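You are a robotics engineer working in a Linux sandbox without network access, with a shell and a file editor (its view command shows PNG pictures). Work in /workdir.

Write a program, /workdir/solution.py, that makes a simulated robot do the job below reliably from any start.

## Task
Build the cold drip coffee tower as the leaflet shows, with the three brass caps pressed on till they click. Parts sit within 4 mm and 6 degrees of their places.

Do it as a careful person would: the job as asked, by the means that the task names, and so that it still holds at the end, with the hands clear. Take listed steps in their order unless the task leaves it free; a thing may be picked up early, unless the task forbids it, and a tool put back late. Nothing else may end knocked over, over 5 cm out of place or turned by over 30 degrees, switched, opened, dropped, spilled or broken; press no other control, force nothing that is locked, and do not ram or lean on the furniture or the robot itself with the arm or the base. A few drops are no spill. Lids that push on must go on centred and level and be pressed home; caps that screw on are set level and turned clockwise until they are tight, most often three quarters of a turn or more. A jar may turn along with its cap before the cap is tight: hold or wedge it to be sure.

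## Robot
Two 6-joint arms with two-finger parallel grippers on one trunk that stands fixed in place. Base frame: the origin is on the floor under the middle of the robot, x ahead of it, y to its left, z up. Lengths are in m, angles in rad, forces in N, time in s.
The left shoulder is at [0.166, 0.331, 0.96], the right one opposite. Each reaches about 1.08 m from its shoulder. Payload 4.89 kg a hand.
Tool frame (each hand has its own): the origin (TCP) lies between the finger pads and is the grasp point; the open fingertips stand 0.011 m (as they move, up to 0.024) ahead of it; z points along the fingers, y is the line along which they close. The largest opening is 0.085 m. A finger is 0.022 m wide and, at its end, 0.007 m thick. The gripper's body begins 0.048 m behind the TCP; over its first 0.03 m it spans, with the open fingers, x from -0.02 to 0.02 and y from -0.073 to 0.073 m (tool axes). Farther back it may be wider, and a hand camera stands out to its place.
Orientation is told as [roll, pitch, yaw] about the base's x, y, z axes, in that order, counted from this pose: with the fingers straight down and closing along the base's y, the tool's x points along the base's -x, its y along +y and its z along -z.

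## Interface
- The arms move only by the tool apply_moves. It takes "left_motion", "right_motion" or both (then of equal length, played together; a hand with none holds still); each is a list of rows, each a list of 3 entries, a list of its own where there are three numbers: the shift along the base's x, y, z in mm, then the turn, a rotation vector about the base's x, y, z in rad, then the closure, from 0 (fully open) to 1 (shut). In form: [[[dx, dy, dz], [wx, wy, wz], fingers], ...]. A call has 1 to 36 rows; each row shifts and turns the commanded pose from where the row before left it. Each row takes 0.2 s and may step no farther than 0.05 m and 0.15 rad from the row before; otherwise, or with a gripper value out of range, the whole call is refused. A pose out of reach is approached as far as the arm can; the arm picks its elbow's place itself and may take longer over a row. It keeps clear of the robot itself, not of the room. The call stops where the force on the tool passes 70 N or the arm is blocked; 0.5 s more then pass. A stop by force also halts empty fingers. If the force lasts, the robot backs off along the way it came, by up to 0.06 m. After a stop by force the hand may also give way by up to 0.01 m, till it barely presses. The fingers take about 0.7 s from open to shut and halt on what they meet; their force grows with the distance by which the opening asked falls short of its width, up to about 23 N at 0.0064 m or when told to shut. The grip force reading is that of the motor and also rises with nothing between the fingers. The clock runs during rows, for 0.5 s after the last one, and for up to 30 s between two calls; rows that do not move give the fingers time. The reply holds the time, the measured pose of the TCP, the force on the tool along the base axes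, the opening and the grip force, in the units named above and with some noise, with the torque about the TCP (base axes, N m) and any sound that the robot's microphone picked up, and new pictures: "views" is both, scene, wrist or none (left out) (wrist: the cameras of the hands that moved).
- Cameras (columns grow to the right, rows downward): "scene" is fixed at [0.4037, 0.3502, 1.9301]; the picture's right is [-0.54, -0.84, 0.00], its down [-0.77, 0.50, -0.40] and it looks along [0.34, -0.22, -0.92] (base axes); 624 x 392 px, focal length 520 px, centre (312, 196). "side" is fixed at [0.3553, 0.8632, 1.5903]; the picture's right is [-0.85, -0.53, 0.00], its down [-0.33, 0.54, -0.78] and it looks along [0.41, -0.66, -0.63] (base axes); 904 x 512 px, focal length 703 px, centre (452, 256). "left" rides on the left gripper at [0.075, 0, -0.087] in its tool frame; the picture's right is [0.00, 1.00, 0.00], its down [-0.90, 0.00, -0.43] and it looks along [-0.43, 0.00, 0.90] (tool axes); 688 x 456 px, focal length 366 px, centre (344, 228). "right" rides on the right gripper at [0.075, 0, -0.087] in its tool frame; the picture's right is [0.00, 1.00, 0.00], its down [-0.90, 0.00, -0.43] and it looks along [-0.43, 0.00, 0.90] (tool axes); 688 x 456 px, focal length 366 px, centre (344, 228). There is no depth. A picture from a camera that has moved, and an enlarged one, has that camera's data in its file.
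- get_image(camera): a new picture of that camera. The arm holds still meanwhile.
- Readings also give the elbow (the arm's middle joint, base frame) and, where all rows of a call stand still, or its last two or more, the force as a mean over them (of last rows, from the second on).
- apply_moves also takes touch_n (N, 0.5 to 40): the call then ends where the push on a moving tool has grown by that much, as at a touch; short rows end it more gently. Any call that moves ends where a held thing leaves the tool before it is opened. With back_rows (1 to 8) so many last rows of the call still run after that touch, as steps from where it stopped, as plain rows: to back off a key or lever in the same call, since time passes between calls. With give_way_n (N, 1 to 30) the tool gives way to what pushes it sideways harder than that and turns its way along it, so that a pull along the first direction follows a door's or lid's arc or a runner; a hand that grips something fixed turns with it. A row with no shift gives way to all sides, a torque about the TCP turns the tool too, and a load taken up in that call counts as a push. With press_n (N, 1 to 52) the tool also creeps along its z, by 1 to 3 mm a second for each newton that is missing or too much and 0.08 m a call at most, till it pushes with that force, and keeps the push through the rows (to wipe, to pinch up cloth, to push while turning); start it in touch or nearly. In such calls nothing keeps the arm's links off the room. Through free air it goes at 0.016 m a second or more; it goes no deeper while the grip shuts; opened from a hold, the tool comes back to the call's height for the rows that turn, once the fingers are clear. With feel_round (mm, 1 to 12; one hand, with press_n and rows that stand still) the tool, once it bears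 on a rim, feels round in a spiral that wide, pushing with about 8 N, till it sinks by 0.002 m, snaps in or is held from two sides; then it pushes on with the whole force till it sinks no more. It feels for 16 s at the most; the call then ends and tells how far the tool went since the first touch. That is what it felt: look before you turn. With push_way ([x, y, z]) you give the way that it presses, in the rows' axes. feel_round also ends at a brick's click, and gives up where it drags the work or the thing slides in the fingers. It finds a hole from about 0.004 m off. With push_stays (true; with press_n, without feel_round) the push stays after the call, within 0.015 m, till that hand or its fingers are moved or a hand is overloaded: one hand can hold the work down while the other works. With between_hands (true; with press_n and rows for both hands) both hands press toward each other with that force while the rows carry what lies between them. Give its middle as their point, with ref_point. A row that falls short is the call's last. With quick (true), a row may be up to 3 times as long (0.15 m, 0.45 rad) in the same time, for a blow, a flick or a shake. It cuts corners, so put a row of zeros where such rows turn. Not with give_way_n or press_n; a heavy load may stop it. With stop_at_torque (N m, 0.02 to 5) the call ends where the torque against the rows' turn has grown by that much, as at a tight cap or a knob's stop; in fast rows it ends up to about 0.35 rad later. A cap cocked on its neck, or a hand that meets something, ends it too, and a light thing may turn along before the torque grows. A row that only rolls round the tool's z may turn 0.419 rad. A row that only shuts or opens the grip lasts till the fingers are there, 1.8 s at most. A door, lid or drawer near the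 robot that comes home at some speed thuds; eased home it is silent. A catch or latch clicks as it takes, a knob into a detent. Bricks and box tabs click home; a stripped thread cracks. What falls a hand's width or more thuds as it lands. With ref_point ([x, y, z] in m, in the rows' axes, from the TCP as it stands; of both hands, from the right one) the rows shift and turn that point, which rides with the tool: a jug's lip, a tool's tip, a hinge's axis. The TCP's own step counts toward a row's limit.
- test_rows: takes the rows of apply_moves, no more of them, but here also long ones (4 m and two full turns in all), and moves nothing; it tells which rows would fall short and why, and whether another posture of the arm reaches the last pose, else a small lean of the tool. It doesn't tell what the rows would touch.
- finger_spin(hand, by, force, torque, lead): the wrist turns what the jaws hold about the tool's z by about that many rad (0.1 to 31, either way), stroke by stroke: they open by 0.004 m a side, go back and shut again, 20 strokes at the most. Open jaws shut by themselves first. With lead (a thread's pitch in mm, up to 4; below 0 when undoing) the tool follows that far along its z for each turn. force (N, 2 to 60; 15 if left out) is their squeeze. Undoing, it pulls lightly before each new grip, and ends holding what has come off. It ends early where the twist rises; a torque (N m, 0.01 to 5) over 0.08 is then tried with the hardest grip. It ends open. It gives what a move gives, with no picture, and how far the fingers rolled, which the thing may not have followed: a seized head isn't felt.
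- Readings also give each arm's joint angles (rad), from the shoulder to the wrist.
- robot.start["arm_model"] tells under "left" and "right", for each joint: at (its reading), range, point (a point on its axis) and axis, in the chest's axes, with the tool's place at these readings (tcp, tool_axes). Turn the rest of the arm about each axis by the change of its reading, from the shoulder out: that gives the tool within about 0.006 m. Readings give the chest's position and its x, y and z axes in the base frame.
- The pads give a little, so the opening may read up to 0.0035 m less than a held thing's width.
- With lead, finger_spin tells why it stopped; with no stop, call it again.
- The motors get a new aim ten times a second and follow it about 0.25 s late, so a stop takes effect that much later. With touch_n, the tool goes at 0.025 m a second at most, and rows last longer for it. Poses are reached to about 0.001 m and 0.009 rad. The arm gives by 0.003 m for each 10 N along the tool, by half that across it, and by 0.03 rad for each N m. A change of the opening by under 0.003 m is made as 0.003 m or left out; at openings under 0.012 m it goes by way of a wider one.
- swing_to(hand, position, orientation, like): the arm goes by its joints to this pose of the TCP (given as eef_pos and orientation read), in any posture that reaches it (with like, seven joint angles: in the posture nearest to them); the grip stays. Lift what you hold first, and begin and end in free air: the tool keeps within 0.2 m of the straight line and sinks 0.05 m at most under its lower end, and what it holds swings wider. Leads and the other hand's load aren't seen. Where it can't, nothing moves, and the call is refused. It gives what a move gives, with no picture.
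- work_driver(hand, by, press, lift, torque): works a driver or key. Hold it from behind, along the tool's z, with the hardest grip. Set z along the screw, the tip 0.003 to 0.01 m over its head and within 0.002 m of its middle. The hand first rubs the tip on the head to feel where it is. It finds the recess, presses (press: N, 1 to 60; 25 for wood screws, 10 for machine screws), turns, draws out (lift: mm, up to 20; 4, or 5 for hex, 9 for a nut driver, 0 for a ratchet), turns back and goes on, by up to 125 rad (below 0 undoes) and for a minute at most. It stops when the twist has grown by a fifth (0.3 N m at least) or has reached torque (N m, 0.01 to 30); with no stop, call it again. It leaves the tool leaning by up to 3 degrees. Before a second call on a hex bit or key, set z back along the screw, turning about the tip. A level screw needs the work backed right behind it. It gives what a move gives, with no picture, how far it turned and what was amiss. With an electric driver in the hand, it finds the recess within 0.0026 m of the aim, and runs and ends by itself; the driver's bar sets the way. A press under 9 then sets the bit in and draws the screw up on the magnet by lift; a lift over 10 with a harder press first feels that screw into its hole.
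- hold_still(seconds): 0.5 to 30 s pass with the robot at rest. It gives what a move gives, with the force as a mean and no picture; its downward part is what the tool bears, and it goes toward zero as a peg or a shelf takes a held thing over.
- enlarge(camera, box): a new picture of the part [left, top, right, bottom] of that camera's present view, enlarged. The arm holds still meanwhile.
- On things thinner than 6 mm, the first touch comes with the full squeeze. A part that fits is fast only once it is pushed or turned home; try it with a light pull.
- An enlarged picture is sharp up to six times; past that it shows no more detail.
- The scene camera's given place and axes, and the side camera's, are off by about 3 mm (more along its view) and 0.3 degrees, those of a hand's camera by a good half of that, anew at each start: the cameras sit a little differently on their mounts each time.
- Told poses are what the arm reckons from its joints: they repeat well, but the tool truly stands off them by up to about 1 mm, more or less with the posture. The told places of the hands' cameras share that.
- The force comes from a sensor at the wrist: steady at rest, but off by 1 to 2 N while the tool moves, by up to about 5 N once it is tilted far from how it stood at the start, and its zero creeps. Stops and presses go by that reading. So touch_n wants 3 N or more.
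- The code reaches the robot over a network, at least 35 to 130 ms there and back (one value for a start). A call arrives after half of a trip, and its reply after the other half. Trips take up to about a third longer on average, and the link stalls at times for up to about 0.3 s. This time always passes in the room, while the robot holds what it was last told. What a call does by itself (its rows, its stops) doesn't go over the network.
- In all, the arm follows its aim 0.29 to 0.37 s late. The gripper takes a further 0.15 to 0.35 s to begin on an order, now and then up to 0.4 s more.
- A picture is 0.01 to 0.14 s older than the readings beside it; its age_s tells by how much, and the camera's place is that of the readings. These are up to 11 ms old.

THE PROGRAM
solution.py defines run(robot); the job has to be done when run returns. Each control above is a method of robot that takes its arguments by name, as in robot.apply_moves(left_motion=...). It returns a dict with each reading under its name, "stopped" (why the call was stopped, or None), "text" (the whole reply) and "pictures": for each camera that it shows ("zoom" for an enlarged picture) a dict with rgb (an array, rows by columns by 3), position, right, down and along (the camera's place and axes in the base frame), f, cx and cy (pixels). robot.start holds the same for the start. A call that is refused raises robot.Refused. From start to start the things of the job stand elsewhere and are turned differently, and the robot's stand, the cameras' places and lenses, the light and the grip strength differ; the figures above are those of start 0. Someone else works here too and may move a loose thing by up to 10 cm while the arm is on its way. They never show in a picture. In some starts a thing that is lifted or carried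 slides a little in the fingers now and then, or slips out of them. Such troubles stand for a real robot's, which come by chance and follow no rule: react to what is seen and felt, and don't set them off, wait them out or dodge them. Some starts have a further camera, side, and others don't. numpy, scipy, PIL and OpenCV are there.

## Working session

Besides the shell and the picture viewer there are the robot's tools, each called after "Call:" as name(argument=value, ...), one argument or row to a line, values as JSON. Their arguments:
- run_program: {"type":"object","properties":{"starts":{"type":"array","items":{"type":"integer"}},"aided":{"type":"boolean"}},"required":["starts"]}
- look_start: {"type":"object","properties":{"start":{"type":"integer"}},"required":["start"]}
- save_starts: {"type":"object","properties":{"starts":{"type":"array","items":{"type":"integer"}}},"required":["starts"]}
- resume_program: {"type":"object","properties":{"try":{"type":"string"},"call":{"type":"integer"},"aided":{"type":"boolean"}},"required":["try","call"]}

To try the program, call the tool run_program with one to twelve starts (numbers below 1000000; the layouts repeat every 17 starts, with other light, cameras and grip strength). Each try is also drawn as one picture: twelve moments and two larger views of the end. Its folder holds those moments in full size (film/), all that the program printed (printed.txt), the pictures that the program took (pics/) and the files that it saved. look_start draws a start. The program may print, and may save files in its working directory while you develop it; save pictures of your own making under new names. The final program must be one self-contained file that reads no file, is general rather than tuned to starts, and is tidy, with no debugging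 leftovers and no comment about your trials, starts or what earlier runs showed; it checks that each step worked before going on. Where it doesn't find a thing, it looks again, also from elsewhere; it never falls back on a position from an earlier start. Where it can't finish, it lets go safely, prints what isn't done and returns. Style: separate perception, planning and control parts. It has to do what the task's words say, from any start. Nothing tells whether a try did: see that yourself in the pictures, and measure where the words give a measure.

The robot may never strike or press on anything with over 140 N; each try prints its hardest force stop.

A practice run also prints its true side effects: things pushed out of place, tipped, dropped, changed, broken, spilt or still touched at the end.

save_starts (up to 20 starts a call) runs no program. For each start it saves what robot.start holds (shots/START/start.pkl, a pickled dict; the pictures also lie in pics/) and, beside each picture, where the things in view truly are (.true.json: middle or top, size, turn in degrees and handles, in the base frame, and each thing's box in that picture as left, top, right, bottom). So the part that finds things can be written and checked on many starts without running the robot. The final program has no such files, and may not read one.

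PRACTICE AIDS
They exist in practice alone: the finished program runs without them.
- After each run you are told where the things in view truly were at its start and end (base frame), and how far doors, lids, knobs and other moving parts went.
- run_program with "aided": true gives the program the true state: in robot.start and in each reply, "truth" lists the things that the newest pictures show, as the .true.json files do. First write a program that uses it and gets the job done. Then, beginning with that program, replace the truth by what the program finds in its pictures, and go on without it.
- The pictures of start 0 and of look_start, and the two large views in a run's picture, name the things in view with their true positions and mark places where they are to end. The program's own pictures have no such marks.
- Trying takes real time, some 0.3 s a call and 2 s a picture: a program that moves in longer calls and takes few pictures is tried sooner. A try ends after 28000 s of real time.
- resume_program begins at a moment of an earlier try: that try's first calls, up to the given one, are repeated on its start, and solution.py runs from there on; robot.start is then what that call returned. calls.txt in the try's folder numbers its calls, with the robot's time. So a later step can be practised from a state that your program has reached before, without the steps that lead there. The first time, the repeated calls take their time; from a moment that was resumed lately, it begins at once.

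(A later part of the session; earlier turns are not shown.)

```bash
cd /workdir && cat src/e_finding.py
```

```text
def table_grey(views, height):
    """The tint of the bare table in the views of one camera."""
    places, samples = grid(np.arange(0.62, 1.1, 0.015), np.arange(-0.45, 0.55, 0.015), [height]), []
    for view in views:
        samples.append(view.at(view.tints(), places[view.sees(places, [])]))
    samples = np.vstack(samples)
    warmth = samples[:, 1] + samples[:, 2]
    grey = np.median(samples[warmth < np.median(warmth)], 0)
    for _ in range(3):
        grey = np.median(samples[norm((samples - grey) / [0.4, 0.06, 0.06]) < 1], 0)
    return grey


@cache
def colour_samples(kind, lean=0):
    """For each colour of a thing at rest on a level at the origin, points that have this colour."""
    samples = {}
    for solid in SHAPES[kind].solids:
        if solid.colour:
            samples.setdefault(solid.colour, []).append(solid.samples(rest_pose(kind, lean)))
    return {colour: np.vstack(points) for colour, points in samples.items()}


def body_points(thing):
    """For each colour of a thing, points in the room that have this colour."""
    pose = thing.pose @ inverse(rest_pose(thing.kind))
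    return {colour: carry(pose, points) for colour, points in colour_samples(thing.kind).items()}


def all_points(things):
    return np.vstack([points for thing in things for points in body_points(thing).values()])


def colour_match(thing, views, others):
    """How well the views show a thing's colours where it is thought to be, and how much they see of it."""
    matches, seen = [], []
    for colour, points in body_points(thing).items():
        shares = np.concatenate([view.at(view.share(colour), points[view.sees(points, others)]) for view in views])
        matches.append((shares.sum() + 0.5) / (len(shares) + 1))
        seen.append(len(shares) / len(points))
    return np.prod(matches) ** (1 / len(matches)), min(seen)


class Evidence:
    """What some views show over the table, level by level, apart from the things already known."""

    CORNER, CELL, CELLS, RIM = np.array([0.59, -0.69]), 3 * MM, (190, 460), 100

    def __init__(self, views, known, floor=TABLE_HEIGHT):
        self.views, self.masks, self.levels = views, [view.uncovered(known, floor) for view in views], {}

    def level(self, colour, height):
        """Maps of how many views show the colour at this height, and of how many see there at all."""
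        key = colour, round(height / MM)
        if key not in self.levels:
            size, total = np.add(self.CELLS, 2 * self.RIM), 0
            corner = np.r_[self.CORNER - self.RIM * self.CELL, height]
            for view, mask in zip(self.views, self.masks):
                lens = np.array([[view.focal, 0, view.centre[0] - 0.5], [0, view.focal, view.centre[1] - 0.5], Z])
                warp = lens @ view.camera[:3, :3].T @ np.c_[Y * self.CELL, X * self.CELL, corner - view.eye]
                image = np.dstack([view.share(colour) * mask, mask]).astype(np.float32)
                ahead = np.add.outer(warp[2, 1] * np.arange(size[0]), warp[2, 0] * np.arange(size[1])) > -warp[2, 2]
                total = total + ahead[..., None] * cv2.warpPerspective(
                    image, warp, tuple(size[::-1]), flags=cv2.INTER_LINEAR | cv2.WARP_INVERSE_MAP)
            self.levels[key] = total
        return self.levels[key]

    def share(self, colour, points, stride=1, prior=0.0):
        """The colour's share among the points, with their origin at each cell in turn."""
        total = 0
        for x, y, z in points:
            row, column = self.RIM + round(x / self.CELL), self.RIM + round(y / self.CELL)
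            total = total + self.level(colour, z)[row:row + self.CELLS[0]:stride, column:column + self.CELLS[1]:stride]
        doubt = 0.3 * len(points)
        return (total[..., 0] + prior * doubt) / (total[..., 1] + doubt)

    def distinct(self, kind, pose, floor, stride):
        """How clearly a thing so posed would stand out: a board from its plane, others from the floor."""
        solid = SHAPES[kind].solids[0]
        if isinstance(solid, Block):
            return 1 - self.share(solid.colour, carry(pose, solid.border(9 * MM)), stride, prior=0.5)
        hull, ways = carry(pose, SHAPES[kind].hull), circle(1, 0, 16)
        around = hull[np.argmax(ways @ hull.T, 1)] + 12 * MM * ways
        around[:, 2] = hull[:, 2].min()
        return self.share(floor, around, stride, prior=0.5)

    def candidates(self, kind, lean, height, floor, count, square=False):
        """The likeliest poses of a thing that rests at this lean on a level."""
        samples, radius = colour_samples(kind, lean), SHAPES[kind].radius
        stride = 2 if radius > 0.07 and (lean % 180 or kind in YAW_PERIODS) else 1
        period = 0 if square else YAW_PERIODS.get(kind, 2 * np.pi if lean % 180 else 0)
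        yaws = np.linspace(0, period, int(period * radius / (4 * MM * stride)) + 1, endpoint=False)
        best, best_yaw = 0, 0
        for yaw in yaws:
            pose = upright(Z * height, yaw)
            inside = np.prod([self.share(colour, carry(pose, points), stride) for colour, points in samples.items()], 0)
            distinct = self.distinct(kind, pose @ rest_pose(kind, lean), floor, stride)
            scores = inside ** (1 / len(samples)) * (0.15 + 0.85 * distinct)
            best, best_yaw = np.maximum(best, scores), np.where(scores > best, yaw, best_yaw)
        peaks = np.argwhere((best == ndimage.maximum_filter(best, 7)) & (best > max(0.5 * best.max(), 0.12)))
        peaks = sorted(map(tuple, peaks), key=lambda peak: -best[peak])[:count]
        return [upright(np.r_[self.CORNER + np.multiply(peak, stride * self.CELL), height], best_yaw[peak])
                @ rest_pose(kind, lean) for peak in peaks]


def closest_views(thing, views, others, count):
    """The views that show the thing largest and most whole."""
    points = all_points([thing])
    merits = [view.sees(points, others).mean() / view.pixel_size(thing.middle) for view in views]
    return [views[k] for k in np.argsort(merits)[::-1][:count] if merits[k] > 0.6 * max(merits)]


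@dataclass
class Sighting:
    """A thing as some views show it: how well its edges, its colours and its silhouette agree with them."""
    thing: Thing
    support: float
    colour: float
    overlap: float
    shown: float
    ambiguous: bool

    @property
    def merit(self):
        """From 1 up, the thing is surely there."""
        sure = {"cap": 0.35, "globe": 0.2, "glass rack": 0.36, "chamber": 0.38, "leaflet": 0.27}
        return self.support * np.sqrt(self.colour) / sure.get(self.thing.kind, 0.42)

    @property
    def rank(self):
        """Tells the best of several sightings of one kind."""
        return self.merit * self.overlap ** 3


def resting(thing, across):
    """How a thing may be off that rests on a level: so far across (mm), and a little in lean if it has tipped over."""
    tipped = abs(thing.pose[2, 2]) < 0.95 and thing.kind not in YAW_PERIODS
    swing = min(across * MM / thing.shape.radius / DEG, 10) if tipped or thing.kind in YAW_PERIODS else 0
    loose = tipped and thing.kind != "cap"
    return Freedom.level(thing.middle, across, 0.3 * across * loose, swing, 0.5 * across * loose)


class Patch:
    """The part of a view about a round thing, with each pixel's share of the thing's colours."""

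    SIZE = 128

    def __init__(self, view, thing, others, reach):
        self.view, self.scale = view, view.pixel_size(thing.middle) * self.SIZE / 2.3 / (thing.shape.radius + reach)
        self.corner = view.project(thing.middle)[0] - self.SIZE / 2 / self.scale
        share = np.max([view.share(solid.colour) for solid in thing.shape.solids], 0)
        warp = np.c_[np.eye(2) * self.scale, (0.5 - self.corner) * self.scale - 0.5]
        self.share, self.shown = (cv2.warpAffine(image.astype(np.float32), warp, (self.SIZE,) * 2)
                                  for image in (share, view.uncovered(others, thing.bottom)))

    def pixels(self, points):
        return (self.view.project(points)[0] - self.corner) * self.scale

    def silhouette(self, thing):
        mask = np.zeros_like(self.share)
        for solid in thing.shape.solids:
            rings = np.round(8 * self.pixels(carry(thing.pose, solid.hull)) - 4).astype(np.int32).reshape(-1, 16, 2)
            for pair in zip(rings, np.roll(rings, 1, 0)):
                cv2.fillConvexPoly(mask, cv2.convexHull(np.vstack(pair)), 1, shift=3)
        return mask

    def gains(self, thing, shifts):
        """For each shift, how much of its colours the thing's silhouette covers, less how much else."""
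        gains = cv2.filter2D((self.share - 0.4) * self.shown, -1, self.silhouette(thing), borderType=cv2.BORDER_CONSTANT)
        return ndimage.map_coordinates(gains, self.pixels(thing.middle + shifts).T[::-1], order=1)

    def areas(self, thing):
        """The area that the silhouette shares with the colours about it, and the area of both, its rim left out."""
        inside = self.silhouette(thing)
        depth = ndimage.distance_transform_edt(inside) - ndimage.distance_transform_edt(1 - inside)
        core, around = self.shown * (depth > 1.2 + 0.8 * self.scale), self.shown * (depth < 0) * (depth > -7)
        return np.sum(core * self.share), np.sum(core + around * self.share)


def overlap(thing, patches):
    return np.divide(*np.sum([patch.areas(thing) for patch in patches] + [(1, 1)], 0))


def spun(thing, yaw, shift=(0, 0, 0)):
    """The motion that turns a thing about the upright through its middle, and shifts it."""
    return twisted(np.eye(4), np.r_[shift, Z * yaw], thing.middle)


def likely_turns(thing, patches, reach):
    """The motions that best lay a tipped thing on its colours: the best of all, and the best one end for end."""
    yaws, shifts = np.arange(0, 360, 6) * DEG, grid(*[steps(reach, 1 * MM)] * 2, [0])
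    gains = np.array([sum(patch.gains(thing.moved(spun(thing, yaw)), shifts) for patch in patches) for yaw in yaws])
    best = gains.max(1)
    other = np.where(np.cos(yaws - yaws[best.argmax()]) < -0.7, best, -np.inf)
    return [spun(thing, yaws[k], shifts[gains[k].argmax()]) for k in (best.argmax(), other.argmax())]


def fit_tipped(thing, views, others, patches):
    """The fits, with their scores, of a tipped thing either way round."""
    for start in likely_turns(thing, patches, 12 * MM) + [np.eye(4)]:
        freedom = resting(thing.moved(start), 1 if thing.kind == "cap" else 2)
        fit = EdgeFitter([thing], views, others).fit(freedom, 3, 0.8 * MM, start)
        yield fit, fit.support * fit.seen ** 0.7 * overlap(thing.moved(fit.motion), patches) ** 3


def fit_square(thing, views, others):
    """The fits, with their scores, of the base or a plate in each quarter turn, as its pins or holes tell them."""
    whole, marks = EdgeFitter([thing], views, others), Thing(f"{thing.kind} marks", thing.pose)
    rough = whole.fit(resting(thing, 3.5), 3, 1.5 * MM).motion
    for quarter in range(4):
        start = rough @ spun(thing, quarter * np.pi / 2)
        fit = EdgeFitter([marks], views, others).fit(Freedom.level(carry(rough, thing.middle), 1.2, 0, 2.2), 3, 1.5 * MM, start)
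        score = (fit.support * fit.seen + 3 * (quarter == 0)) / (fit.seen + 20)
        yield whole.fit(resting(thing.moved(fit.motion), 0.8), 3, 1.0 * MM, fit.motion), score


def confirm(thing, views, others):
    """Fits a thing near a guessed pose, also in the other turns that look much alike, and rates the result."""
    close = closest_views(thing, views, others, 3)
    patches = [Patch(view, thing, others, 12 * MM) for view in close if thing.kind not in YAW_PERIODS]
    if patches and abs(thing.pose[2, 2]) < 0.95:
        scored = fit_tipped(thing, close, others, patches)
    elif thing.kind in ("base", "plate"):
        scored = fit_square(thing, close, others)
    else:
        slack, period = 2.5 if thing.kind == "leaflet" else 1, YAW_PERIODS.get(thing.kind, 2 * np.pi)
        fits = [EdgeFitter([thing], close, others).fit(resting(thing, 3.5 * slack), 2 if patches else 3, 1.5 * slack * MM, spun(thing, yaw))
                for yaw in np.arange(0, 2 * np.pi - 0.01, period)]
        scored = [(max(fits, key=lambda each: each.support), 1)]
    (fit, score), *rivals = sorted(scored, key=lambda each: -each[1])
    thing = thing.moved(fit.motion)
    colour, shown = colour_match(thing, close or views, others)
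    ambiguous = any(1.4 * each > score and norm(turn_between(fit.motion, rival.motion)) > 30 * DEG
                    for rival, each in rivals)
    return Sighting(thing, fit.support * min(fit.seen / 15, 1), colour, overlap(thing, patches), shown, ambiguous)


def collides(thing, others):
    points = all_points([thing])
    twins = any(other.kind == thing.kind and norm(other.middle - thing.middle) < 18 * MM for other in others)
    return twins or np.mean(distance_to(others, points, 1 * MM) < -1 * MM) > 0.15


class Finder:
    """Looks through the views taken so far for the things that the world lacks."""

    # How the things lie ready that don't stand on the table: the lean, the height and the colour of what is under them.
    USUAL_REST = {"plate": (0, STAND_HEIGHT * MM, "grey"), "long post": (0, 10 * MM, "white"),
                  "short post": (0, 10 * MM, "white"), "cap": (90, 0, "grey"), "leaflet": (-62, 0, "grey")}

    def __init__(self, world, close_views, far_views, checked=()):
        self.world, self.close_views, self.views = world, close_views, close_views + far_views
        self.checked = checked

    def was_checked(self, thing):
        return any(norm(thing.middle - place) < 15 * MM for place in self.checked)

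    def boards(self, kind):
        """The heights and colours of the level tops near where a thing was lost."""
        last = np.array([pose[:3, 3] for pose in self.world.lost[kind]])
        tops = {(round(carry(thing.pose, solid.corners[1])[2], 3), solid.colour) for thing in self.world.things
                for solid in thing.shape.solids[:1] if isinstance(solid, Block) and lean_of(thing.pose) < 0.1
                and norm((last - thing.middle)[:, :2]).min() < thing.shape.radius + 0.05}
        return sorted(tops)

    def guesses(self, kind, count):
        """Batches of poses to try for a kind of thing, the more usual ones first."""
        evidence = Evidence(self.views, self.world.things)
        if kind in self.world.lost:
            leans = REST_LEANS.get(kind, (0,))
            on_table = [pose for lean in leans for pose in evidence.candidates(kind, lean, TABLE_HEIGHT, "grey", 2)]
            stable = [pose for pose in self.world.lost[kind]
                      if np.abs(lean_of(pose) / DEG - np.r_[0, leans]).min() < 8]
            yield stable + self.world.free_slots(kind) + on_table
            for height, floor in self.boards(kind):
                evidence = Evidence(self.views, self.world.things, height)
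                yield [pose for lean in leans for pose in evidence.candidates(kind, lean, height, floor, 1)]
            return
        if kind in RACK_SLOTS:
            yield self.world.free_slots(kind)
        lean, height, floor = self.USUAL_REST.get(kind, (0, 0, "grey"))
        if kind in FIXTURES:
            yield evidence.candidates(kind, lean, TABLE_HEIGHT, floor, count + 2, square=True)
        yield evidence.candidates(kind, lean, TABLE_HEIGHT + height, floor, 2 * count + 1)

    def find(self, kind):
        """Adds the sure sightings of a kind to the world, and returns the doubtful ones, best first."""
        doubtful = []
        for batch in self.guesses(kind, self.world.missing()[kind]):
            sightings = [confirm(Thing(kind, pose), self.close_views, self.world.things) for pose in batch]
            for sighting in sorted(sightings, key=lambda each: -each.rank):
                if sighting.merit > 0.62 and not collides(sighting.thing, self.world.things):
                    unclear = sighting.ambiguous or (kind in self.world.lost and sighting.shown < 0.6)
                    if sighting.merit < 1 or (unclear and not self.was_checked(sighting.thing)):
                        doubtful.append(sighting)
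                        continue
                    self.world.add(sighting.thing)
                    if kind not in self.world.missing():
                        return []
        return sorted(doubtful, key=lambda each: -each.merit)


def fit_illusion(thing, view, others):
    """How much nearer or farther the view shows a thing whose place is known, as a fit along the line of sight."""
    ray = unit(thing.middle - view.eye)
    twists = np.r_[[np.r_[ray * 2.5 * MM, 0, 0, 0]], Freedom.level(thing.middle, 0.2, 0).twists]
    fit = EdgeFitter([thing], [view], others).fit(Freedom(twists, thing.middle), 1, 0.8 * MM)
    return Fit(frame(ray * (ray @ fit.motion[:3, 3])), fit.support, fit.seen)


def slides(thing, tool, opening):
    """The motions by which a held thing may have slid down and swung round, and still be what parts the pads."""
    pivot, closing, lengthwise = carry(tool, Z * 10 * MM), tool[:3, 1], thing.pose[:3, 2]
    if abs(lengthwise @ closing) > 0.7:
        lengthwise = tool[:3, 2]
    length = 20 * MM if thing.kind == "plate" else max(thing.shape.high[2], 20 * MM)
    for along, across, swing in grid(steps(length, 11 * MM), steps(11 * MM, 11 * MM), steps(90, 15) * DEG):
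        shift = along * lengthwise + across * np.cross(closing, lengthwise)
        motion = twisted(np.eye(4), np.r_[0, 0, 0, closing * swing], pivot) @ frame(shift)
        moved = thing.moved(motion)
        if moved.middle[2] < thing.middle[2] + 8 * MM and abs(pad_gap(moved, tool, opening) + 1 * MM) < 2 * MM:
            yield motion


def fit_in_hand(thing, tool, opening, view, others, usual_support):
    """Fits a held thing; tells too whether it has slid or turned between the pads."""
    def freedom(slide, swing):
        twists = Freedom.about(tool, (slide, 0.3, slide), (0.3, swing, 0.3)).twists
        return Freedom(twists[[0, 2, 4, 1, 3, 5]], carry(tool, Z * 10 * MM))

    fitter, wide = EdgeFitter([thing], [view], others, rise=0), freedom(3.2, 3.5)
    kept = fitter.fit(freedom(0.7, 0.7), 3, 0.8 * MM)
    if kept.support > 0.85 * usual_support:
        return kept, False
    trials = fitter.trials(wide, 3, 2.5 * MM)
    starts = sorted(slides(thing, tool, opening), key=lambda start: -fitter.search(start, wide, trials, 2.5 * MM)[0])
    fits = [fitter.fit(wide, 3, 1.5 * MM, start) for start in [np.eye(4)] + starts[:12]]
    slid = fitter.fit(freedom(1.5, 1.5), 3, 0.8 * MM, max(fits, key=partial(weight_of, kept)).motion)
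    return (slid, True) if weight_of(kept, slid) > kept.support + 0.1 else (kept, False)


def weight_of(rival, fit):
    """A fit's support, lessened where it rests on far fewer edges than its rival's."""
    return fit.support * min(fit.seen / (0.6 * rival.seen + 5), 1)


def fit_bearers(step, built, view, things):
    """Fits the tower about a step's place as a whole, then each part that is to bear the next one.

    Gives the whole's fit and the bearers as this view shows them.
    """
    seat = step.target(built)[:3, 3]
    near = [part for part in built.values() if part.position[2] + part.shape.high[2] > seat[2] - 40 * MM]
    others = [thing for thing in things if thing not in near]
    whole = EdgeFitter(near, [view], others).fit(Freedom.level(seat, 1.6, 0, 0.2))
    motion = whole.motion if whole.support > 0.3 else np.eye(4)
    shown = {part: part.moved(motion) for part in near}
    bearers = {}
    for name in step.bearers:
        part = shown[built[name]]
        around = others + [each for each in shown.values() if each is not part]
        own = EdgeFitter([part], [view], around).fit(Freedom.level(seat, 0.5, 0))
        bearers[name] = part.moved(own.motion) if own.support > 0.35 else part
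    return whole, bearers
```

```bash
cd /workdir && cat src/c_robot_model.py src/g_control.py
```

```text
# ============================================================================
# The robot's shape and kinematics
# ============================================================================

FULL_OPENING = 0.0852
FINGERS_DOWN = np.diag([-1.0, 1.0, -1.0])
CAMERA_PITCH = 25.49 * DEG
# The hand camera in the tool frame; its axes are the picture's right, its down and the view.
CAMERA_MOUNT = frame((0.075, 0, -0.087), np.array([
    [0, -np.cos(CAMERA_PITCH), -np.sin(CAMERA_PITCH)], [1, 0, 0],
    [0, -np.sin(CAMERA_PITCH), np.cos(CAMERA_PITCH)]]))


def fingertip(opening):
    """How far the fingertips stand ahead of the TCP."""
    return np.sqrt(0.05715 ** 2 - (opening / 2 - 0.0055) ** 2) - 0.0325


def pad_gap(thing, tool, opening):
    """The gap between a thing and the nearer pad's face; below zero where it is pressed in."""
    faces = grid(steps(11, 1.375) * MM, [-opening / 2, opening / 2], fingertip(opening) - np.r_[0:37:2] * MM)
    return thing.shape.distance(carry(inverse(thing.pose) @ tool, faces), 5 * MM).min()


@cache
def hand_balls(opening):
    """Balls (x, y, z, radius) that fill the hand, in the tool frame; the pads' come first."""
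    half, tip = opening / 2 / MM, fingertip(opening) / MM
    pads = [(x, half + 3.7, tip - back, 3.7) for x in (-7.3, -2.4, 2.4, 7.3) for back in (3.7, 9, 15, 22, 29, 35)]
    pads += [(x, half + y, tip - 0.5, 0.5) for x in (-10.5, 10.5) for y in (0.5, 6.5)]
    links = [(x, half + 9, tip - back, 5) for x in (-3.5, 3.5) for back in (10, 18, 26, 34)]
    elbow = np.array([np.interp(half, (0, 12, 28, 43), (56, 59, 63, 64)),
                      np.interp(half, (0, 12, 28, 43), (-64, -69, -78, -87))])
    knuckle, heel = np.array([half + 25, tip - 49]), np.array([half + 8, tip - 44])
    for x in (-8, 8):
        links += [(x, *(knuckle + share * (elbow - knuckle)), 7.5) for share in np.linspace(0, 1, 5)]
        links += [(x, *(heel + knuckle) / 2, 7.5)]
        links += [(1.5 * x, *(heel + share * ([13, -78] - heel)), 7.5) for share in np.linspace(0, 0.75, 4)]
    body = [(x, y, -59, 11) for x in (-9, 9) for y in (-13, 0, 13)]
    body += [(0, y, -80, 21) for y in (-24, 0, 24)] + [(0, y, -82, 13) for y in (-48, 48)]
    body += [(x, y, -112, 15) for x, y, _ in circle(25, 0, 8)]
    body += [(0, 0, z, 42) for z in (-140, -170, -200, -230, -255, -274)]
    body += [(x, y, -285, 22) for x, y, _ in circle(25, 0, 6)]
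    body += [(x, y, z, 10) for x in (-36, -46) for y in (-7, 7) for z in (-90, -102, -114)]
    body += [(79, 0, -100, 23), (58, 0, -112, 11), (45, 0, -119, 11)]
    mirrored = [[(x, side * y, z, r) for side in (1, -1) for x, y, z, r in balls] for balls in (pads, links)]
    return np.array(mirrored[0] + mirrored[1] + body) * MM


PAD_BALLS = 56


def placed_balls(poses, balls):
    """The balls at each of the poses: an array of poses by balls by (x, y, z, radius)."""
    centres = balls[..., :3] @ poses[:, :3, :3].transpose(0, 2, 1) + poses[:, None, :3, 3]
    return np.concatenate([centres, np.broadcast_to(balls[..., 3:], centres.shape[:2] + (1,))], -1)


@dataclass(frozen=True)
class Arm:
    """One arm in one posture of its wrist.  The left arm is the mirror image of the right one."""
    hand: str
    flipped: bool = False

    SHOULDER = np.array([0.06, -0.42, 0.96])
    UPPER_ARM, FOREARM, ASIDE, WRIST, HAND = 0.425, 0.392, 0.134, 0.1, 0.242
    LIMITS = np.array([(-2.9, 2.9), (-1.6, 1.9), (0.2, 2.75), (-1.1, 4.7), (-2.85, 2.85), (-2.98, 2.98)]).T

    @property
    def mirror(self):
        return np.diag([1, 1 if self.hand == "right" else -1, 1, 1.0])

    @property
    def threshold(self):
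        """Joint angles in free air, from which the wrist is swung into its other posture."""
        return np.array([-0.75, 0.0, 1.6, 0.2, -0.55 if self.flipped else 0.55, 0.0])

    @staticmethod
    def plane(swing):
        """The level directions along and across the arm."""
        along = np.stack([np.cos(swing), np.sin(swing), 0 * swing], -1)
        return along, np.cross(Z, along)

    def joints(self, poses):
        """The six joint angles for each tool pose; NaN where it is out of reach."""
        poses, sign = self.mirror @ poses @ self.mirror, -1 if self.flipped else 1
        side, pointing = poses[:, :3, 0], poses[:, :3, 2]
        wrist = poses[:, :3, 3] - self.HAND * pointing - self.SHOULDER
        with np.errstate(invalid="ignore"):
            swing = np.arctan2(wrist[:, 1], wrist[:, 0]) - np.arcsin(self.ASIDE / norm(wrist[:, :2]))
            along, across = self.plane(swing)
            slope = np.arctan2(np.sum(pointing * along, 1), pointing[:, 2]) % (2 * np.pi) - sign * np.pi / 2
            link = np.sin(slope)[:, None] * along + np.cos(slope)[:, None] * Z
            out, up = np.sum((wrist - self.WRIST * link) * along, 1), (wrist - self.WRIST * link)[:, 2]
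            bend = (out ** 2 + up ** 2 - self.UPPER_ARM ** 2 - self.FOREARM ** 2) / (2 * self.UPPER_ARM * self.FOREARM)
            elbow = np.arccos(bend)
            lift = np.arctan2(out, up) - np.arctan2(self.FOREARM * np.sin(elbow), self.UPPER_ARM + self.FOREARM * bend)
            roll = np.arctan2(np.sum(side * np.cross(link, pointing), 1), -np.sum(side * link, 1))
            joints = np.c_[swing, lift, elbow, lift + elbow + np.pi / 2 - slope,
                           sign * np.arccos(np.sum(pointing * across, 1)), roll]
        allowed = np.all((joints > self.LIMITS[0]) & (joints < self.LIMITS[1]), 1) & (np.abs(joints[:, 4]) > 0.3)
        return np.where(allowed[:, None], joints, np.nan)

    def chain(self, joints):
        """The directions of the upper arm, the forearm, the wrist's link and across the arm."""
        along, across = self.plane(joints[:, 0])
        lift, elbow, pitch = joints[:, 1:4].T
        slopes = lift, lift + elbow, lift + elbow + np.pi / 2 - pitch
        return *(np.sin(slope)[:, None] * along + np.cos(slope)[:, None] * Z for slope in slopes), across

    def poses(self, joints):
        upper, fore, link, across = self.chain(joints)
        yaw, roll = joints[:, 4:5], joints[:, 5:6]
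        pointing = np.cos(yaw) * across + np.sin(yaw) * np.cross(across, link)
        side = np.sin(roll) * np.cross(link, pointing) - np.cos(roll) * link
        poses = np.tile(np.eye(4), (len(joints), 1, 1))
        poses[:, :3] = np.stack([side, np.cross(pointing, side), pointing,
                                 self.SHOULDER + self.UPPER_ARM * upper + self.FOREARM * fore + self.ASIDE * across
                                 + self.WRIST * link + self.HAND * pointing], -1)
        return self.mirror @ poses @ self.mirror

    def balls(self, joints):
        """Balls that fill the arm's links, for each set of joint angles; the wrist's come last."""
        rim = circle(0.025, 0, 6)[:, :2]
        shares = [(s, 0, 0, 0.138, 0, 0.062) for s in np.linspace(0.2, 1, 6)] + [(1, 0, 0, 0.06, 0, 0.062)]
        shares += [(1, s, 0, 0.007, 0, 0.06 if s < 0.1 else 0.044) for s in np.linspace(0, 1, 10)]
        shares += [(1, 1, 0, aside, 0, 0.044) for aside in (-0.015, 0.05, 0.09)]
        shares += [(1, 1, up / self.WRIST, -0.036, out, 0.022) for up, out in rim]
        shares += [(1, 1, -0.036 / self.WRIST, self.ASIDE + aside, out, 0.022) for aside, out in rim]
        shares += [(1, 1, s, self.ASIDE, 0, 0.044) for s in (-0.15, 0.25, 0.65, 1)]
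        shares = np.array(shares) * [self.UPPER_ARM, self.FOREARM, self.WRIST, 1, 1, 1]
        *_, link, across = chain = self.chain(joints)
        centres = self.SHOULDER + np.einsum("bk,knj->nbj", shares[:, :5], [*chain, np.cross(across, link)])
        radii = np.broadcast_to(shares[:, 5:], centres.shape[:2] + (1,))
        return np.concatenate([centres @ self.mirror[:3, :3], radii], -1)




# ============================================================================
# Control
# ============================================================================

class Trouble(Exception):
    """Something didn't go as planned; the job takes stock and tries again."""


class Hopeless(Exception):
    """The job can't be finished."""


MOST_ROWS, ROW_SHIFT, ROW_TURN = 36, 0.044, 0.13


def eased(length):
    """Shares of a way that would take `length` rows at full speed, with a gentle start and end."""
    for count in itertools.count(1):
        speeds = np.minimum(np.minimum(np.arange(count), np.arange(count)[::-1]) / 2.5 + 0.2, 1)
        if speeds.sum() >= length:
            return np.cumsum(speeds) / speeds.sum()


def straight(start, end, pace=1.0):
    length = max(apart(start, end) / ROW_SHIFT, norm(turn_between(start, end)) / ROW_TURN)
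    return [blend(start, end, share) for share in eased(length / pace)]


def swept(arm, start, end, pace):
    """The tool's poses, row by row, while the joints go evenly from start to end."""
    joints = np.linspace(start, end, 60)
    poses = arm.poses(joints)
    turns = Rotation.from_matrix(poses[1:, :3, :3] @ poses[:-1, :3, :3].transpose(0, 2, 1)).magnitude()
    rows = np.max([norm(np.diff(poses[:, :3, 3], axis=0)) / ROW_SHIFT, turns / ROW_TURN,
                   np.abs(np.diff(joints, axis=0)).max(1) / 0.2], 0)
    marks = np.r_[0, np.cumsum(rows + 1e-9)]
    shares = np.interp(eased(marks[-1] / pace) * marks[-1], marks, np.linspace(0, 1, len(marks)))
    return list(arm.poses(start + shares[:, None] * (end - start)))


class Body:
    """The robot: its readings, its moves and its pictures."""

    def __init__(self, robot):
        self.robot, self.reading = robot, robot.start
        self.closures = {hand: 1 - min(self.opening(hand) / FULL_OPENING, 1) for hand in HANDS}
        self.mounts, self.greys = dict.fromkeys(HANDS, CAMERA_MOUNT), {}
        self.slipped, self.sounds = False, []

    def tool(self, hand):
        rotation = Rotation.from_euler("xyz", self.reading[f"{hand}_orientation"]).as_matrix()
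        return frame(self.reading[f"{hand}_eef_pos"], rotation @ FINGERS_DOWN)

    def joints(self, hand):
        return np.delete(self.reading[f"{hand}_joint angles"], 2)

    def arm(self, hand):
        return Arm(hand, bool(self.joints(hand)[4] < 0))

    def opening(self, hand):
        return self.reading[f"{hand}_grip_width"]

    @property
    def clicked(self):
        return bool({"click", "snap"} & set(self.sounds))

    def call(self, control, **arguments):
        try:
            reply = getattr(self.robot, control)(**arguments)
        except self.robot.Refused as refusal:
            raise Trouble(f"the robot refused a move ({refusal})") from None
        self.reading = {**self.reading, **reply}
        self.sounds += reply.get("heard", "").replace(",", " ").split()
        self.slipped |= "left the tool" in (reply["stopped"] or "")
        return reply

    def follow(self, paths, **options):
        """Leads each hand through its poses, one a row; tells why the move was stopped, if it was."""
        count = max(map(len, paths.values()))
        for rows in np.array_split(np.arange(count), -(-count // MOST_ROWS)):
            motions = {}
            for hand, path in paths.items():
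                poses = [self.tool(hand)] + [path[min(row, len(path) - 1)] for row in rows]
                motions[f"{hand}_motion"] = [
                    [((after - before)[:3, 3] / MM).tolist(), turn_between(before, after).tolist(), self.closures[hand]]
                    for before, after in zip(poses, poses[1:])]
            stopped = self.call("apply_moves", **motions, **options)["stopped"]
            if stopped:
                return stopped
        return None

    def go(self, paths, **options):
        """Like follow, for moves that must arrive."""
        stopped = self.follow(paths, **options)
        for hand, path in paths.items():
            if stopped or apart(self.tool(hand), path[-1]) > 6 * MM:
                raise Trouble(f"the {hand} hand didn't arrive ({stopped})")

    def move(self, hand, pose, pace=0.5):
        self.go({hand: straight(self.tool(hand), pose, pace)})

    def feel_along(self, hand, pose, force):
        """Goes slowly straight to a pose, and gives up at a touch."""
        start = self.tool(hand)
        count = int(apart(start, pose) / (4.5 * MM)) + 2
        self.go({hand: [blend(start, pose, share) for share in np.linspace(0, 1, count)[1:]]}, touch_n=force)

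    def press_down(self, hand, force):
        """Presses straight down with this force, and eases off again."""
        path = [shifted(self.tool(hand), -Z * depth) for depth in np.linspace(0, 5 + 0.8 * force, 30)[1:] * MM]
        if not self.follow({hand: path}, touch_n=force):
            self.follow({hand: [shifted(self.tool(hand), (self.tool(hand) - path[-1])[:3, 3])]})

    def travel(self, arm, corners, pace):
        path = []
        for start, end in zip(corners, corners[1:]):
            leg = swept(arm, start, end, pace)
            if path and len(path + leg) > MOST_ROWS:
                self.go({arm.hand: path})
                path = []
            path += leg
        self.go({arm.hand: path})

    def swing(self, arm):
        """Swings an arm's wrist over, into the posture of this one."""
        pose = arm.poses(arm.threshold[None])[0]
        angles = Rotation.from_matrix(pose[:3, :3] @ FINGERS_DOWN).as_euler("xyz")
        self.call("swing_to", hand=arm.hand, position=pose[:3, 3].tolist(), orientation=angles.tolist(),
                  like=np.insert(arm.threshold, 2, 0).tolist())
        if self.arm(arm.hand) != arm:
            raise Trouble(f"the {arm.hand} wrist didn't swing over")

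    def stand(self, hand, rows=1, **options):
        return self.call("apply_moves", **{f"{hand}_motion": [[[0, 0, 0], [0, 0, 0], self.closures[hand]]] * rows}, **options)

    def set_fingers(self, hand, opening):
        closure = float(np.clip(1 - opening / FULL_OPENING, 0, 1))
        if abs(closure - self.closures[hand]) > 0.01:
            self.closures[hand] = closure
            self.stand(hand)
            self.slipped = False

    def seen_tool(self, hand, picture):
        """The tool's pose for a picture of its camera, whose axes are told more finely than the tool's own."""
        axes = np.c_[picture["right"], picture["down"], picture["along"]] @ CAMERA_MOUNT[:3, :3].T
        return frame(self.tool(hand)[:3, 3], Rotation.from_matrix(axes).as_matrix())

    def hand_balls(self, hand, tool):
        return placed_balls(tool[None], hand_balls(min(round(self.opening(hand), 3), FULL_OPENING)))[0]

    def look(self, hand):
        """A view from a hand's camera, and the tool's pose in it."""
        picture = self.stand(hand, views="wrist")["pictures"][hand]
        tool = self.seen_tool(hand, picture)
        return View(picture, tool @ self.mounts[hand], self.hand_balls(hand, tool)[:-3], self.greys.get(hand)), tool

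    def overlook(self):
        """A view from the fixed camera."""
        picture = self.call("get_image", camera="scene")["pictures"]["scene"]
        camera = frame(picture["position"], np.c_[picture["right"], picture["down"], picture["along"]])
        balls = [self.hand_balls(hand, self.tool(hand)) for hand in HANDS]
        balls += [self.arm(hand).balls(self.joints(hand)[None])[0] for hand in HANDS]
        return View(picture, camera, np.vstack(balls), self.greys.get("scene"))
```

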